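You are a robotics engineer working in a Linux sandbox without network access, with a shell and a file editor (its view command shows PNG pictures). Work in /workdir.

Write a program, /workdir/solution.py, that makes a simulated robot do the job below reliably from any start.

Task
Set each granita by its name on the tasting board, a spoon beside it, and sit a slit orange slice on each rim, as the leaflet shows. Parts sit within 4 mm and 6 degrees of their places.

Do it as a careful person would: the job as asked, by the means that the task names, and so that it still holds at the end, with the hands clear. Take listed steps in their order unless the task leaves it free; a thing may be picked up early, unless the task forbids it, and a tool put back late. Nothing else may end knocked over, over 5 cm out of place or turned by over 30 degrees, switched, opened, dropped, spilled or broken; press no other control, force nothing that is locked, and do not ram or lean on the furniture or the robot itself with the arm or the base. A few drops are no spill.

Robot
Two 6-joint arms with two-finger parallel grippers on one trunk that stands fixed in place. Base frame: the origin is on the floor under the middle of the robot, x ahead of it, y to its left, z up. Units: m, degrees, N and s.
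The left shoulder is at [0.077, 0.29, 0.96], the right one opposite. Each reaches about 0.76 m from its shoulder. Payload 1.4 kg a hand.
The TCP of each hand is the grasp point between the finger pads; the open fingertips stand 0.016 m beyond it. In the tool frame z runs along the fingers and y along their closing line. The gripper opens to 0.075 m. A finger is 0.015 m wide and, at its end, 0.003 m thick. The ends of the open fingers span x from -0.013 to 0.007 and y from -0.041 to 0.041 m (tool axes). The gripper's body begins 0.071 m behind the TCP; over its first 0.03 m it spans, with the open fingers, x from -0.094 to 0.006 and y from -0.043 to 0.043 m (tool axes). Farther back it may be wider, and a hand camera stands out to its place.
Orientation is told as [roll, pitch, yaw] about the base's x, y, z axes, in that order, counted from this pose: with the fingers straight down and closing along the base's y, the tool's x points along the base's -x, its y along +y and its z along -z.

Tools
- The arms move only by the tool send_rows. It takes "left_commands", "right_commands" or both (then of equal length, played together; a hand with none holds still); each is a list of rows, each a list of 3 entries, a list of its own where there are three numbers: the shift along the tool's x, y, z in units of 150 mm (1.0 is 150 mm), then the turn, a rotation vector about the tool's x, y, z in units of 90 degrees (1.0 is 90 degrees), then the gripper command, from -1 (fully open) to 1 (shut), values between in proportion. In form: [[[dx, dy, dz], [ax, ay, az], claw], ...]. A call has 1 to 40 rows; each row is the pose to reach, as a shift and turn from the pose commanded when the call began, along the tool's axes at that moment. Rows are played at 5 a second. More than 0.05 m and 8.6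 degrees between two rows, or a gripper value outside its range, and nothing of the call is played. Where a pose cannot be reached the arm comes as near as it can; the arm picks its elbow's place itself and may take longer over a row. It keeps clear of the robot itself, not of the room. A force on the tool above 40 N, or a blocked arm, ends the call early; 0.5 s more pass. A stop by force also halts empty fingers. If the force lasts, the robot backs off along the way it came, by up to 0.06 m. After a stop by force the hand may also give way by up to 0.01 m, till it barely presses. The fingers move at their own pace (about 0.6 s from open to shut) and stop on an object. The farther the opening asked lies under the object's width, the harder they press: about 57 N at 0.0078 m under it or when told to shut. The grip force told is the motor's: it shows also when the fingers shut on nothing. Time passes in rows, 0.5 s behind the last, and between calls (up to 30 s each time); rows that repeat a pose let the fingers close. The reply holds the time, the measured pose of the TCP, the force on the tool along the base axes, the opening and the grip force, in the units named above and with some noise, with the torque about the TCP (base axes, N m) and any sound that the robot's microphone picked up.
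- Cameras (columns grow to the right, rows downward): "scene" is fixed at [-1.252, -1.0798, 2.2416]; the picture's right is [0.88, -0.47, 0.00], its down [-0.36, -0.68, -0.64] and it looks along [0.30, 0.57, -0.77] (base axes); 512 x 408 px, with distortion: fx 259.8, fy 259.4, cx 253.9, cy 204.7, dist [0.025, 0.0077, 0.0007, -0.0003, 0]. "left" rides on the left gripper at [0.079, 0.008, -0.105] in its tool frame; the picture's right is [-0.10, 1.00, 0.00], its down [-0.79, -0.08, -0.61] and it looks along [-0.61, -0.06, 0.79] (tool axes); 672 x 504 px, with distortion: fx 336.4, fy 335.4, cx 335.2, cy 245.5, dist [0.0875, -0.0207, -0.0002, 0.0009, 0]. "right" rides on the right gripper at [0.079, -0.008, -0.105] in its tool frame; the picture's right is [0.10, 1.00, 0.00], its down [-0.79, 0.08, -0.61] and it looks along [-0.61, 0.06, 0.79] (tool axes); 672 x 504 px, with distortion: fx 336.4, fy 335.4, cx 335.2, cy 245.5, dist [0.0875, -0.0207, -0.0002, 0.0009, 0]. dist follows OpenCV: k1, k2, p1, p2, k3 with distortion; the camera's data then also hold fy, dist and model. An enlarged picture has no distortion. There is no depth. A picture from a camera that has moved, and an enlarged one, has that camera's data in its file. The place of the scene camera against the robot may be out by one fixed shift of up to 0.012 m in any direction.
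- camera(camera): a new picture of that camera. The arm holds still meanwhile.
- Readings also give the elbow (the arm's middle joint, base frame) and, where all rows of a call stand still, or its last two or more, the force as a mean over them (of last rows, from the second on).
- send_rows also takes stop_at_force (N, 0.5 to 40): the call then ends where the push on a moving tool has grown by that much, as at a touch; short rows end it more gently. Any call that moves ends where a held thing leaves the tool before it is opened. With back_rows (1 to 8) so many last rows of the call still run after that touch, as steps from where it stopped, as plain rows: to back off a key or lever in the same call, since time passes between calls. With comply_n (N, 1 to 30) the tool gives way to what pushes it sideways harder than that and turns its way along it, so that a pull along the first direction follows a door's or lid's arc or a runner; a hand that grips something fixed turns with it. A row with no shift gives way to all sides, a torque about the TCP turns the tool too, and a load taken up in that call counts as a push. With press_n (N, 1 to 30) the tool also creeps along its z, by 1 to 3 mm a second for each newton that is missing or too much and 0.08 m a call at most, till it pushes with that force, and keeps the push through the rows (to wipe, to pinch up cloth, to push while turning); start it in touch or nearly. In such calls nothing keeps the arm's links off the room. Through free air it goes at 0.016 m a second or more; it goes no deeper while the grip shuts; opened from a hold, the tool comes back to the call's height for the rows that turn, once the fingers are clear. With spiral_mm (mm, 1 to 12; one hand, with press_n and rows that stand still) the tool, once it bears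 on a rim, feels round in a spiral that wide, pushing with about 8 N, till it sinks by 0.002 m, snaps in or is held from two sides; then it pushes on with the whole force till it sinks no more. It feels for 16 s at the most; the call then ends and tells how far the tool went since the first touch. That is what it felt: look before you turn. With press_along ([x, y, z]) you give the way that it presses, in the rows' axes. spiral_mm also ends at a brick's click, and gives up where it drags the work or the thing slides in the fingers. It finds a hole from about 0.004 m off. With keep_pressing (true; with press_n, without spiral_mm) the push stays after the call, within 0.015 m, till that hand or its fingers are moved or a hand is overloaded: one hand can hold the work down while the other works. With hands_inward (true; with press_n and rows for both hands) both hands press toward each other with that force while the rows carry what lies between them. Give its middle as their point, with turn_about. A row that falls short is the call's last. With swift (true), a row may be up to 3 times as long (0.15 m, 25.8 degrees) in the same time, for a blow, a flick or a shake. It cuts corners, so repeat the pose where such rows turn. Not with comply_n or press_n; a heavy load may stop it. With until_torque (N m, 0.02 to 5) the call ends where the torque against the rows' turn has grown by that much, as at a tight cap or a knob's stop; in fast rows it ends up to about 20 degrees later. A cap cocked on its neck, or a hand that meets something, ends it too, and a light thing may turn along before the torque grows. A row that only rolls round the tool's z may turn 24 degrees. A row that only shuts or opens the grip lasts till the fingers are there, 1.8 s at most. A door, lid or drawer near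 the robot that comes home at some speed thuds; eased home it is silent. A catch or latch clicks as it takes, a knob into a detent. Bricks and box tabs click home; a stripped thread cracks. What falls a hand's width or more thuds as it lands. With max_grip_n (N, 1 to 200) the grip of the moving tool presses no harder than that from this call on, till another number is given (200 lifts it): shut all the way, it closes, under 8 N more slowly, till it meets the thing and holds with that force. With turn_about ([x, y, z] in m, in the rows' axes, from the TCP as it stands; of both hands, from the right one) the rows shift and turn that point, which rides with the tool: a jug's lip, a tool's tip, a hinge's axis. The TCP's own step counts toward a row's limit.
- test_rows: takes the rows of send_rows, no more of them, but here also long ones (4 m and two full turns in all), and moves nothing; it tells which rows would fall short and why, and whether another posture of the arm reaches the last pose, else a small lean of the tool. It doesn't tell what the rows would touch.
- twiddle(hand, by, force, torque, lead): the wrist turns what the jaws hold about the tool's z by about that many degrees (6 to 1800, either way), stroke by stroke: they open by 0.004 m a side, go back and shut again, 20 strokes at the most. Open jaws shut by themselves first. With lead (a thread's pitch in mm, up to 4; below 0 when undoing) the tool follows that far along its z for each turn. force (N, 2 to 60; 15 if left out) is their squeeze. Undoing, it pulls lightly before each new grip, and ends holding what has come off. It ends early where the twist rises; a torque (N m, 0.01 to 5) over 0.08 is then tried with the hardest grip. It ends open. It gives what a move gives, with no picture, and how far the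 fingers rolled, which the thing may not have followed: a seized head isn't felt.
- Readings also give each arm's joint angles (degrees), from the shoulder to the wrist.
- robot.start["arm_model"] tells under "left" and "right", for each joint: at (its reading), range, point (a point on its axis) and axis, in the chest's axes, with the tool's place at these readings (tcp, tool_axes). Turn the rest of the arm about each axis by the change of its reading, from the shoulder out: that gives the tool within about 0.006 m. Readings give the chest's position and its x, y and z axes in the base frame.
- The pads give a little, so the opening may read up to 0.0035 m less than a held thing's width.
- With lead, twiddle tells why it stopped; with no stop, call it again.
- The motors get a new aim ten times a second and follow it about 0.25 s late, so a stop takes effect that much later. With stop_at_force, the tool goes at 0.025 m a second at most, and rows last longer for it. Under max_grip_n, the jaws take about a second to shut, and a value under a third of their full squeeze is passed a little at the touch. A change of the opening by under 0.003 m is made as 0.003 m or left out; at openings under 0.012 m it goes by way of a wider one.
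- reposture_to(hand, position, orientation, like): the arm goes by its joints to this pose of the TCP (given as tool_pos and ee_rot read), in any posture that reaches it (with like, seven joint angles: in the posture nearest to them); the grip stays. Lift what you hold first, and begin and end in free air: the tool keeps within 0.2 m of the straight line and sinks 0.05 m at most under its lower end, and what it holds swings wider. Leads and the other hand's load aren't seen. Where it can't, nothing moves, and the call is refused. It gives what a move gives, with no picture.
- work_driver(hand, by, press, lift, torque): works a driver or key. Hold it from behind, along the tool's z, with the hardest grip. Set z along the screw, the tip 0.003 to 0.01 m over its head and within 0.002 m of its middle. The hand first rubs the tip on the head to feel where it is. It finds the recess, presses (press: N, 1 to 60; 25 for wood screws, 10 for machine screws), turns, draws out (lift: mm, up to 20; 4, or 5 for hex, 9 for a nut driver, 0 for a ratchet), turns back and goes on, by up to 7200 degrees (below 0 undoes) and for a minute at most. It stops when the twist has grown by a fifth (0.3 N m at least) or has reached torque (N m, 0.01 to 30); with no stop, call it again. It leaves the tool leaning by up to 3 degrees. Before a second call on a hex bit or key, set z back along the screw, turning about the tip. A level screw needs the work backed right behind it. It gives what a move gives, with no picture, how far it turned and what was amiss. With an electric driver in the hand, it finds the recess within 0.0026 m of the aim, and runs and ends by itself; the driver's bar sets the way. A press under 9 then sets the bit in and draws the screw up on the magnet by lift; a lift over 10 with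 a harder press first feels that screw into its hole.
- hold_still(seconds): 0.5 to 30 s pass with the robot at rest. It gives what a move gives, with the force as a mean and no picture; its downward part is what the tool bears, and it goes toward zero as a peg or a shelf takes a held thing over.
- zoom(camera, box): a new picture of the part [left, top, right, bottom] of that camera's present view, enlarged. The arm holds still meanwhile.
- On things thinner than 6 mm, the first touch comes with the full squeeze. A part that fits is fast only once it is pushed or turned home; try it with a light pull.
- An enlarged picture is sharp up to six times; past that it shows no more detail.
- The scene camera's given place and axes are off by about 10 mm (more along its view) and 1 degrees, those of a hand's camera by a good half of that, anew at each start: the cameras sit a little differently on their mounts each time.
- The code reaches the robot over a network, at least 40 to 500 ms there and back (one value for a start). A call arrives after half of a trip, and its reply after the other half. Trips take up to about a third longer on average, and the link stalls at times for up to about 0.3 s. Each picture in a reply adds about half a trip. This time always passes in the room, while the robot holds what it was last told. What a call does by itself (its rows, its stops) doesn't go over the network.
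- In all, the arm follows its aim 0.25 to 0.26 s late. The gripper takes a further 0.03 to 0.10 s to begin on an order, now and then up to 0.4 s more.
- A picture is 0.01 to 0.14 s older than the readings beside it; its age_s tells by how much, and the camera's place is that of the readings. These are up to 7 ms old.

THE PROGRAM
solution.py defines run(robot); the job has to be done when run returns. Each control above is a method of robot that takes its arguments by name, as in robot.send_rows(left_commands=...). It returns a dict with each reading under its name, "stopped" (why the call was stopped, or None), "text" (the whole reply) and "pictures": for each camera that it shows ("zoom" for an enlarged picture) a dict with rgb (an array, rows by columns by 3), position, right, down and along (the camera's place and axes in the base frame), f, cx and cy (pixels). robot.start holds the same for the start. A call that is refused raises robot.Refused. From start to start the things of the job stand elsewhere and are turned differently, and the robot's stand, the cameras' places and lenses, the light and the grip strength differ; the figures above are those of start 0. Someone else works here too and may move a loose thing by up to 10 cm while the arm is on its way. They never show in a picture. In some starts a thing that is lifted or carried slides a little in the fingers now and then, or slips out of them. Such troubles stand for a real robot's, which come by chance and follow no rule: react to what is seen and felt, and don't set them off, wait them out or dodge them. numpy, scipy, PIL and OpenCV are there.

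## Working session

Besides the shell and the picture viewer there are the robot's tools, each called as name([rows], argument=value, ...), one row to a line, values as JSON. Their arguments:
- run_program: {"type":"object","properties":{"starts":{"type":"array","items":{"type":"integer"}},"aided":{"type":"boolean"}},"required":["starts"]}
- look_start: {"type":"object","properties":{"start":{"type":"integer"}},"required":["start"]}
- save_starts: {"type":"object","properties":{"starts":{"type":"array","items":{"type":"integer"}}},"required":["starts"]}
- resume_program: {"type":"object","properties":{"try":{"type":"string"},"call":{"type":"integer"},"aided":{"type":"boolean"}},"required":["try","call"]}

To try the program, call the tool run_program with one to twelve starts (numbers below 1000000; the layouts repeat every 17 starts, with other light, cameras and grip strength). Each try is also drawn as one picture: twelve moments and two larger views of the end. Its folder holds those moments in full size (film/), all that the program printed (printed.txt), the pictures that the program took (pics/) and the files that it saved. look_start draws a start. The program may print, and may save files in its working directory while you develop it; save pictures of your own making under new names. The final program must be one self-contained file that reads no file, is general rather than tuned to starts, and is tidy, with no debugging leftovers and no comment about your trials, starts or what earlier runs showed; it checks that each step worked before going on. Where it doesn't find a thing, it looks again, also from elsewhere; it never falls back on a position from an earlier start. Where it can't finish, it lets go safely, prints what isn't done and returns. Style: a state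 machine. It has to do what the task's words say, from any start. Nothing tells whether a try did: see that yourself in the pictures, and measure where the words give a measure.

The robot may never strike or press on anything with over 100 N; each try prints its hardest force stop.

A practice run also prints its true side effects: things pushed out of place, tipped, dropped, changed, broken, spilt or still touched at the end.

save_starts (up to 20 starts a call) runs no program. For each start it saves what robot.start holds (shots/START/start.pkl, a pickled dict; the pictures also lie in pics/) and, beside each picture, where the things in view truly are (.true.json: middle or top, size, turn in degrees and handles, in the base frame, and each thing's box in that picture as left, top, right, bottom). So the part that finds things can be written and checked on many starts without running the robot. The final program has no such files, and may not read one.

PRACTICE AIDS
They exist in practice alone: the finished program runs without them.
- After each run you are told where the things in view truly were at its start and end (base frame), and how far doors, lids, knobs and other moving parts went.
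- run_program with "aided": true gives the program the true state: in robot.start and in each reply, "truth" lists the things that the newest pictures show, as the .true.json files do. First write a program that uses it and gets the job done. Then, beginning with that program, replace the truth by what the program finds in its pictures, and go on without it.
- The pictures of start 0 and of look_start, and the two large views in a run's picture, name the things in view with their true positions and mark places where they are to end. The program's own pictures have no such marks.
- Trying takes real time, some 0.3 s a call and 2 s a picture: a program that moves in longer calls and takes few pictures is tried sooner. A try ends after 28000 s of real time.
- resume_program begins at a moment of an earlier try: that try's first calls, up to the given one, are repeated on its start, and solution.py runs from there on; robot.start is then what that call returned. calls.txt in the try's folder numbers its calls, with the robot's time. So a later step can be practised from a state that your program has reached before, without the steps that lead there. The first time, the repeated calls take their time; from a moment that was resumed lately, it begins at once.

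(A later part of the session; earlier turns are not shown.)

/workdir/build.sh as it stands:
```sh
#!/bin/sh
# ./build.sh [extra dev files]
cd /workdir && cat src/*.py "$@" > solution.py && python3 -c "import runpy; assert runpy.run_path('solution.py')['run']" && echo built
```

```bash
cd /workdir && cat dev/log.py sv.py lg.sh; cat src/20_arm.py
```

```text
import pickle,sys,time
np.set_printoptions(precision=1,suppress=True,linewidth=170)
LOG=dict(views=[],moves=[],truth={},calls=0,fits=[]); OUT=open('log.txt','w')
def say(*a): print(*a,file=OUT,flush=True)
CAL='offset gain droop wind_up base mount'.split()
def patch(owner,name):
    def deco(f):
        old=owner[name] if isinstance(owner,dict) else getattr(owner,name)
        new=functools.wraps(old)(lambda *a,**k:f(old,*a,**k))
        owner.__setitem__(name,new) if isinstance(owner,dict) else setattr(owner,name,new)
    return deco
@patch(View,'__init__')
def _(old,s,arm,p):
    old(s,arm,p); s.n=len(LOG['views']); LOG['views'].append(dict(hand=arm.hand,p=dict(p,rgb=cv2.imencode('.png',p['rgb'])[1].ravel()),read=arm.read.copy(),aim=arm.aim.copy(),width=arm.width,tag=LOG.get('tag'),truth=dict(LOG['truth']),call=LOG['calls']))
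@patch(Arm,'follow')
def _(old,s,path,learn=0.,urge=0.):
    b=s.joints(); r=old(s,path,learn,urge); LOG['moves'].append(dict(tag=LOG.get('tag'),hand=s.hand,before=b,goal=np.array(path[-1]),n=len(path),after=s.joints(),aim=s.aim.copy(),read=s.read.copy(),sag=s.sag.copy(),friction=s.friction.copy(),way=s.way.copy(),weight=s.weight,learn=learn,call=LOG['calls'])); return r
@patch(Arm,'settle')
def _(old,s,goal,*a,**k):
    P=k.get('point',np.eye(4)); A=k.get('axes',np.eye(4))[:3,:3]; n=LOG['calls']; e=gap(goal,s.tool()@P); r=old(s,goal,*a,**k); f=gap(goal,s.tool()@P)
    say('      ~',sys._getframe(3).f_code.co_name,e[:3]@A,'>',f[:3]@A,f[3:],LOG['calls']-n); return r
@patch(Arm,'grip')
def _(old,s,*a): old(s,*a); say('   grip w%.1f f%.1f'%(s.width/MM,s.squeeze))
NAME=dict(spoon='tasting spoon',glass='granita',slice='slit',rail='garnish rail',rest='spoon rest')
def truth(n): return [t for t in LOG['truth'].values() if n in t['name']]
def rel(kind,P):
    B=JOB.board.pose; L=inv(B)@P; c=carry(L,[0,0,dict(spoon=.004,glass=.053,rail=.017,rest=.007).get(kind,0)])/MM
    s='%s yaw%.1f tilt%.1f'%(c,bearing(L[:3,0]),np.degrees(np.arccos(L[2,2])))+(' roll%.1f'%np.degrees(np.arcsin(L[2,0])))*(kind=='slice')
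    if truth('tasting board') and kind in NAME:
        b=truth('tasting board')[0]; I=inv(move(b['centre'][:2]+[.768])@rz(b['yaw']))
        for t in sorted(truth(NAME[kind]),key=lambda t:np.linalg.norm(carry(I,t['centre'])/MM-c))[:1]: s+=' | true %s y%d t%d'%(carry(I,t['centre'])/MM,wrap(t['yaw']-b['yaw']+180*(kind=='spoon')),t['tilt'])
    return s
@patch(globals(),'locate')
def _(old,shape,guess,views,spread,*a,**k):
    P,f=old(shape,guess,views,spread,*a,**k); who=sys._getframe(2).f_code.co_name
    if who in('locate_at_rest','anchor'): who=sys._getframe(3).f_code.co_name
    if who not in('discover','weigh_slice') and spread[0] not in(5,7.5):
        kind=([n for n in EDGES if EDGES[n] is shape]+['slice'])[0]; LOG['fits'].append(dict(who=who,kind=kind,guess=guess,pose=P,views=[v.n for v in views],spread=spread,match=f.match,free=[np.packbits(v.free) for v in views]))
        say('  ',who,kind,[v.n for v in views],'m%.2f s%.2f'%(f.match,f.seen),f.x[:6],rel(kind,P) if kind!='board' else '')
    return P,f
@patch(Cell,'admit')
def _(old,s,finds,count):
    for sc,t in finds[:count+2]: say('    find',t.kind,t.flavour or '','%.2f'%sc,rel(t.kind,t.pose))
    old(s,finds,count)
for _n in 'survey take_stock choose pick lift transfer put push turn check review recover finish'.split():
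    @patch(Job,_n)
    def _(old,s,n=_n):
        LOG['tag']=n+' '+(s.thing.kind if s.thing else ''); t=time.process_time()
        say(f"[{LOG['calls']}]",LOG['tag'],*([s.names.get(s.place,'berth'),s.arm.hand] if n=='pick' else []))
        try: return old(s)
        except Exception as e: say('!!!',repr(e)); raise
        finally:
            if n=='check': say('   ==>',s.names.get(s.place,'berth'),'DONE' if s.place in s.done else 'not done')
            if n=='take_stock': say('    known',dict(collections.Counter(t.kind for t in s.things)),'cpu%.0f'%(time.process_time()-t))
CAP=[1400,70]; T0=time.time()
class Capped(BaseException): pass
class Spy:
    def __init__(s,r): s.r=r; s.start=r.start; s.Refused=r.Refused; s.note(r.start)
    def note(s,r):
        LOG['last']=r; new=r.get('truth') or []
        for t in new:
            one=not any(n in t['name'] for n in('tasting spoon','slice'))
            for k in [k for k,o in LOG['truth'].items() if o['name']==t['name'] and (one or np.linalg.norm(np.subtract(o['centre'],t['centre']))<.012)]:
                if one and not(JOB.held and JOB.held.flavour and JOB.held.flavour in t['name']) and np.linalg.norm(np.subtract(LOG['truth'][k]['centre'],t['centre'])[:2])>.003: say('   MOVED',t['name'],np.subtract(t['centre'],LOG['truth'][k]['centre'])/MM)
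                del LOG['truth'][k]
        for t in new: LOG['truth'][(t['name'],*t['centre'])]=t
        for l in r.get('text','').split('\n'):
            if 'sound' in l.lower(): say('   SOUND',l[:150])
        return r
    def __getattr__(s,n):
        def f(**k):
            LOG['calls']+=1
            if LOG['calls']>CAP[0] or time.time()-T0>CAP[1]*60: raise Capped()
            return s.note(getattr(s.r,n)(**k))
        return f
def run(robot):
    global JOB
    robot=Spy(robot); JOB=c=Job(robot)
    try: c.run()
    except Capped: print('CAPPED',LOG['tag'],len(c.done))
    finally: pickle.dump(dict(views=LOG['views'],moves=LOG['moves'],fits=LOG['fits'],start=robot.start,board=c.board and c.board.pose,cal={a.hand:{k:getattr(a,k) for k in CAL} for a in c.arms}),open('log.pkl','wb'))
exec(open('/workdir/dev/lib.py').read())
L,arms,view=run_log(sys.argv[1])
if len(sys.argv)==2: print([(i,o['tag']) for i,o in enumerate(L['views']) if o['tag']!='cal'])
else: overlay(L,view,list(map(int,sys.argv[4:])),int(sys.argv[2]),float(sys.argv[3]))
#!/bin/sh
# lg.sh RUN from to [all] : log lines between two call numbers
awk -v a=$2 -v b=$3 '/^\[[0-9]+\]/{n=substr($1,2)+0} n>=a&&n<=b' runs/$1/log.txt | if [ -z "$4" ]; then grep -v "~\|find"; else grep -v find; fi | sed 's/  */ /g; s/\[ /[/g; s/ \]/]/g; s/\. / /g; s/\.\]/]/g' | cut -c1-150


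# ---------------------------------------------------------------- one arm

OPEN = 0.075
WORKING = np.array([0, 50, 60, 40, 0, 0.0])              # a posture in the middle of the work
FRICTION = np.array([0.6, 1.8, 1.2, 1.4, 1.35, 0.9])     # degrees that a moving joint trails its aim
WIND_UP = np.array([0.43, 0.06, 0.06, 0.05, 0.15, 0.1])  # share of a motor's lag by which its gears wind up
GIVE = np.array([0.7, 0.7, 0.7, 5.7, 5.7, 5.7])          # degrees that a joint gives way per N m


class Arm:
    """Moves a soft arm by joint angles, making up for friction, sag and reading errors."""

    def __init__(self, robot, hand):
        self.robot, self.hand = robot, hand
        self.offset, self.gain, self.droop = np.zeros(6), np.zeros(6), 0.0
        self.wind_up, self.base = WIND_UP, np.eye(4)
        self.trim = np.eye(4)        # correction of the tool's pose that holds near the present posture
        self.friction = FRICTION.copy()
        self.sag = np.zeros(6)       # lead of the aim that is neither friction nor load
        self.way = np.zeros(6)       # direction in which each joint was last sent
        self.weight, self.load_at = 0.0, np.eye(4)
        self.opening = OPEN
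        self.take(robot.start)
        self.aim = self.read.copy()
        self.told_mounts = [inv(forward(hand, self.read)) @ camera_pose(robot.start["pictures"][hand])]
        self.mount = self.told_mounts[0]

    def take(self, reply):
        """Keep a reply's readings; the tool's pose sharpens the rounded joint angles."""
        s, a = SIDE[self.hand], reply[self.hand + "_joint angles"]
        self.read = np.array([-s * a[0], a[1], a[3], a[4], s * (a[5] - 90), s * a[6]])
        roll, pitch, yaw = reply[self.hand + "_ee_rot"]
        self.sharpen(move(reply[self.hand + "_tool_pos"]) @ rz(yaw) @ ry(pitch) @ rx(roll) @ DOWN, np.eye(4), 0.04)
        self.width, self.squeeze = reply[self.hand + "_gripper_width"], reply[self.hand + "_finger_force"]

    def sharpen(self, told, point, spread):
        weight = 1 / np.array([0.15, 0.15, 0.15, 0.06, 0.06, 0.06])
        J = jacobian(self.hand, self.read, point) * weight[:, None]
        miss = gap(forward(self.hand, self.read) @ point, told) * weight
        self.read = self.read + np.linalg.solve(J.T @ J + np.eye(6) / spread ** 2, J.T @ miss)

    def picture(self, box=None):
        """A picture, whole or enlarged; the camera pose that it tells brings the readings up to date."""
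        if box is None:
            picture = self.robot.camera(camera=self.hand)["pictures"][self.hand]
        else:
            picture = self.robot.zoom(camera=self.hand, box=box)["pictures"]["zoom"]
        told = camera_pose(picture)
        self.told_mounts.append(inv(forward(self.hand, self.read)) @ told)
        self.sharpen(told, np.median(self.told_mounts, axis=0), 0.15)
        return picture

    def lag(self):
        return np.clip(self.aim - self.read, -FRICTION, FRICTION)

    def error(self, q):
        """True joint angles less their readings, in a posture."""
        droop = self.droop * np.sin(np.radians(q[..., 1:4].sum(axis=-1, keepdims=True)))
        return self.offset + self.gain * np.sin(np.radians(q - WORKING)) + droop * [0, 0, 0, 1, 0, 0]

    def true_joints(self, read, lag):
        return read + self.error(read) - self.wind_up * lag

    def joints(self):
        return self.true_joints(self.read, self.lag())

    def tool(self, q=None):
        return self.trim @ self.base @ forward(self.hand, self.joints() if q is None else q)

    def solve(self, T):
        return inverse(self.hand, inv(self.trim @ self.base) @ T)

    def spare(self, q):
        """Degrees that each joint has left to its nearer end, by its true angle and by its reading."""
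        read = q - self.error(q)
        return np.minimum(np.minimum(q, read) - JOINT_LOW, JOINT_HIGH - np.maximum(q, read))

    def reposture(self, q):
        """Go through free air to a posture; afterwards the commanded pose is known."""
        s, aim = SIDE[self.hand], np.clip(q - self.error(q), JOINT_LOW + 1, JOINT_HIGH - 1)
        T = forward(self.hand, aim)
        like = np.array([-s * aim[0], aim[1], 0, aim[2], aim[3], 90 + s * aim[4], s * aim[5]])
        self.way = np.sign(aim - self.read)
        self.finish(self.robot.reposture_to(
            hand=self.hand, position=T[:3, 3].tolist(), like=like.tolist(),
            orientation=Rotation.from_matrix((T @ DOWN)[:3, :3]).as_euler("xyz", degrees=True).tolist()), aim)

    def finish(self, reply, aim):
        self.take(reply)
        self.aim = self.read.copy() if reply["stopped"] else aim
        if reply["stopped"]:
            raise Setback(f"the {self.hand} arm was stopped: {reply['stopped']}")
        if np.abs(self.aim - self.read).max() > 10:
            raise Setback(f"the {self.hand} arm did not get where it was sent")

    def play(self, aims, openings=None, **options):
        """Send joint aims as rows, with steps split where a row would be too long."""
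        openings = [self.opening] * len(aims) if openings is None else openings
        steps, last = [], self.aim
        for aim, opening in zip(np.clip(aims, JOINT_LOW + 0.5, JOINT_HIGH - 0.5), openings):
            d = gap(forward(self.hand, last), forward(self.hand, aim))
            n = int(max(np.linalg.norm(d[:3]) / 46, np.linalg.norm(d[3:]) / 7.6)) + 1
            steps += [(last + (aim - last) * k / n, opening) for k in range(1, n + 1)]
            last = aim
        while steps:
            base, rows = inv(forward(self.hand, self.aim)), []
            for aim, opening in steps[:40]:
                D = base @ forward(self.hand, aim)
                rows.append([(D[:3, 3] / 0.15).tolist(), (turn_of(D) / 90).tolist(),
                             float(np.clip(1 - 2 * opening / OPEN, -1, 1))])
                if np.linalg.norm(turn_of(D)) > 80:
                    break
            aim, self.opening = steps[len(rows) - 1]
            steps = steps[len(rows):]
            self.finish(self.robot.send_rows(**{self.hand + "_commands": rows}, **options), aim)

    def aim_for(self, q, way):
        """The aim that holds a posture against sag and load, and leads it by so much of the friction."""
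        lever = jacobian(self.hand, q, self.load_at)[2] * MM * np.degrees(1) if self.weight else 0
        leaning = [1, 0.65 + 0.5 * np.sin(np.radians(q[1])), 1, 1, 1, 1]
        return q - self.error(q) + self.sag + self.weight * lever * GIVE + way * self.friction * leaning

    def follow(self, path, learn=0.0, urge=0.0):
        """Run along true joint angles, one per row; learn is how far to trust the end for the next move."""
        path = np.vstack([self.joints(), path])
        busy = np.abs(path - path[0]).max(axis=0) > 0.04
        aims = []
        for before, q in zip(path, path[1:]):
            self.way = np.where(busy & (np.abs(q - before) > 0.003), np.sign(q - before), self.way)
            aims += [self.aim_for(before, 0.6 * self.way)] * (not aims)
            aims.append(self.aim_for(q, self.way * np.where(busy, 1 + urge, 0.6)))
        self.play(aims + aims[-1:])
        moved = busy & (np.abs(self.joints() - path[0]) > 0.05)
        extra = np.clip(self.aim - self.aim_for(self.joints(), self.way), -0.8, 0.8) * moved * learn
        self.sag += 0.7 * extra
        self.friction = np.clip(self.friction + 0.3 * self.way * extra, 0.5 * FRICTION, 1.6 * FRICTION)
        return busy & ~moved

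    def sweep(self, knots, speed=30.0, learn=0.3):
        """Pass through close-set postures at an even pace in mm a row, easing in and out."""
        knots = np.vstack([self.joints(), knots])
        tools = forward(self.hand, knots)
        steps = gap(tools[:-1], tools[1:])
        along = np.r_[0, np.cumsum(1e-6 + np.max([
            np.linalg.norm(steps[:, :3], axis=1), 5 * np.linalg.norm(steps[:, 3:], axis=1),
            0.2 * speed * np.abs(np.diff(knots, axis=0)).max(axis=1)], axis=0))]
        n = int(along[-1] / speed + min(3, along[-1] / 4)) + 1
        pace = np.minimum(1, np.minimum(np.arange(1, n + 1) / 3, (np.arange(n, 0, -1) / 4) ** 1.5))
        at = np.cumsum(pace) / pace.sum() * along[-1]
        self.sag *= 0.5 + 0.5 * np.exp(-along[-1] / 200)
        self.follow(np.array([np.interp(at, along, j) for j in knots.T]).T, learn)

    def line(self, A, B):
        """Postures along the direct way between two tool poses, which curves round the shoulder."""
        axis = move(shoulder(self.hand))
        round_by = wrap(bearing((inv(axis) @ B)[:3, 3]) - bearing((inv(axis) @ A)[:3, 3]))
        d, rest = gap(A, B), gap(A, swung(B, axis, -round_by))
        shares = np.linspace(0, 1, int(max(np.linalg.norm(d[:3]) / 10, np.linalg.norm(d[3:]) / 4)) + 2)[1:]
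        return self.solve(swung(np.array([nudge(A, rest * share) for share in shares]), axis, round_by * shares))

    def glide(self, T, speed=8.0, learn=0.6):
        knots = self.line(self.tool(), T)
        if self.spare(knots[-1]).min() < -1:
            raise Setback(f"the way is beyond the {self.hand} arm's reach")
        self.sweep(knots, speed, learn)

    def settle(self, goal, within=(0.8, 0.8, 0.8), turn=1.2, point=np.eye(4), axes=np.eye(4), tries=7):
        """Nudge as few joints as will do until a frame on the tool is at its goal, within mm along axes."""
        weight = linalg.block_diag(axes[:3, :3].T / np.c_[list(within)], np.eye(3) / turn)
        used = np.array(list(itertools.product((0, 1), repeat=6))[1:])
        urge = np.zeros(6)
        for _ in range(tries):
            q = self.joints()
            miss = weight @ gap(self.tool() @ point, goal)
            if np.abs(miss).max() < 1:
                break
            J = weight @ jacobian(self.hand, q, point)
            K = np.swapaxes(J * used[:, None], 1, 2)
            steps = np.linalg.solve(K @ J * used[:, None] + 0.03 * np.eye(6), (K @ miss)[..., None])[..., 0]
            costs = np.sum((miss - steps @ J.T) ** 2, axis=1) + used @ (0.1 * np.linalg.norm(J, axis=0)) ** 2
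            step = steps[np.argmin(costs + 1e3 * (np.abs(steps).max(axis=1) < 0.06))]
            urge = urge * (np.sign(step) == self.way)
            stuck = self.follow([q + 0.6 * step, q + step], 0.8, urge)
            urge = (urge + 0.1) * stuck
        return np.abs(weight @ gap(self.tool() @ point, goal)).max()

    def jaws(self, opening, rows=1):
        """Set the fingers' opening, in several rows to let go gently; the joints rest meanwhile."""
        self.play([self.aim_for(self.joints(), 0.4 * self.way)] * (rows + 1),
                  list(np.linspace(self.width, opening, rows + 1)[1:]) + [opening])

    def grip(self, force):
        self.play([self.aim_for(self.joints(), 0.4 * self.way)])
        self.play([self.aim] * 4, [0.0] * 4, max_grip_n=force)

    def holds(self):
        return self.opening == 0 and self.width > 0.0009 and self.squeeze > 0.8


def camera_pose(picture):
    U, _, V = np.linalg.svd(np.c_[picture["right"], picture["down"], picture["along"]])
    T = move(picture["position"])
    T[:3, :3] = U @ V
    return T
```

```bash
cd /workdir && sed -i 's/width=arm.width,tag=LOG/width=arm.width,trim=arm.trim.copy(),tag=LOG/' dev/log.py && cat dev/lib.py && ./build.sh dev/log.py && timeout 200 python3 dev/fake.py 0 | tail -5
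```

```text
import os;os.environ["OPENBLAS_NUM_THREADS"]="1"
import glob,pickle,json,sys,time
for _f in sorted(glob.glob('/workdir/src/*.py')): exec(compile(open(_f).read(),_f,'exec'))
np.set_printoptions(precision=2,suppress=True,linewidth=170)
STARTS=[1,2,3,5,6,7,9,10,11,12,14,15]
def data(st): return pickle.load(open(f'/workdir/runs/008_start{st}/log.pkl','rb'))
def grid(ims,cols,name='m.png',sc=1):
    ims=[cv2.resize(i,None,fx=sc,fy=sc,interpolation=cv2.INTER_AREA if sc<1 else cv2.INTER_CUBIC) for i in ims]
    H=max(i.shape[0] for i in ims);W=max(i.shape[1] for i in ims)
    ims=[np.pad(i if i.ndim==3 else np.dstack([i]*3),((0,H-i.shape[0]),(0,W-i.shape[1]),(0,0))) for i in ims]
    while len(ims)%cols: ims.append(ims[0]*0)
    cv2.imwrite('/workdir/'+name,np.vstack([np.hstack(ims[i:i+cols]) for i in range(0,len(ims),cols)])[:,:,::-1])

class _R: pass
def load(st):
    out,truth,log,start=data(st); r=_R(); r.start=start; arms={h:Arm(r,h) for h in SIDE}; V=[]
    for o in out:
        a=arms[o['hand']]; a.read,a.aim,a.width=o['read'],o['aim'],o['width']; v=View(a,o['p']); v.tag=o['tag']; v.hand=a.hand; V.append(v)
    return arms,V,lambda n:[t for t in truth if n in t['name']]
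def draw(v,shape,T,col=(0,255,0),im=None):
    im=v.picture['rgb'].copy() if im is None else im
    for k,L in shape(inv(T)[:3,3]):
        r=carry(T,L[:,0])
        for p,ok in zip(lens(v.picture,r),v.shows(r)): cv2.circle(im,tuple((p*16).astype(int).tolist()),14,col if ok else (0,0,255),-1,cv2.LINE_AA,4)
    return im

def loadc(st):
    arms,V,get=load(st); cal,B=pickle.load(open(f'/workdir/dev/c{st}.pkl','rb'))
    for h,a in arms.items(): a.__dict__.update(cal[h])
    for v in V: v.mask_robot()
    t=get('board')[0]; W=B@inv(move(t['centre'][:2]+[.768])@rz(t['yaw']))
    return arms,V,get,B,W
def run_log(name):
    L=pickle.load(open(glob.glob(f'/workdir/runs/{name}*/log.pkl')[0] if '_' not in name else f'/workdir/runs/{name}/log.pkl','rb')); r=_R(); r.start=L['start']; arms={h:Arm(r,h) for h in SIDE}
    for h,a in arms.items(): a.__dict__.update(L['cal'][h])
    def view(i):
        o=L['views'][i]; a=arms[o['hand']]; a.read,a.aim,a.width=o['read'],o['aim'],o['width']; p=dict(o['p'])
        if p['rgb'].ndim<3: p['rgb']=cv2.imdecode(p['rgb'],1)
        v=View(a,p).mask_robot(); v.tag=o['tag']; v.o=o; return v
    return L,arms,view
def show(view,idx,cols=3,sc=.66):
    ims=[]
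    for i in idx:
        v=view(i); im=np.ascontiguousarray(v.picture['rgb'][::-1,::-1]); cv2.putText(im,f'{i} {v.tag}',(5,22),0,.8,(0,255,255),2); ims.append(im)
    grid(ims,cols,sc=sc)
def tw(L,v):
    tb=[t for t in v.o['truth'].values() if 'tasting board' in t['name']][0]
    return L['board']@inv(move(tb['centre'][:2]+[.768])@rz(tb['yaw']))
def fitview(L,view,f,k=0):
    v=view(f['views'][k]); v.free=np.unpackbits(f['free'][k])[:v.free.size].reshape(v.free.shape); return v
def overlay(L,view,idx,cols=2,sc=1):
    ims=[]
    for i in idx:
        v=view(i); im=None
        for f in L['fits']:
            if i in f['views']: v=fitview(L,view,f,f['views'].index(i)); im=draw(v,EDGES[f['kind']],inv(v.camera())@f['pose'],im=im)
        im=np.ascontiguousarray((v.picture['rgb'] if im is None else im)[::-1,::-1]); cv2.putText(im,f'{i} {v.tag}',(5,22),0,.8,(0,255,255),2); ims.append(im)
    grid(ims,cols,sc=sc); return ims
built
The tasting board is set.
0 sp1r/35 sp2r/35 sp0l/41 sp3r/35 gl1l/49 gl0r/59 gl2r/49 slow3 gl3r/65 sl0l20/55 >l50 sl1l20/59 >r55 sl2l35/63 >r45 sl3r40/47 >r45 calls 479 rows 4363 pics 184 29s
```

```bash
cd /workdir && sed -i "s/a.read,a.aim,a.width=o\['read'\],o\['aim'\],o\['width'\]; p=dict/a.read,a.aim,a.width,a.trim=o['read'],o['aim'],o['width'],o.get('trim',np.eye(4)); p=dict/" dev/lib.py
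```

```text
(no output)
```

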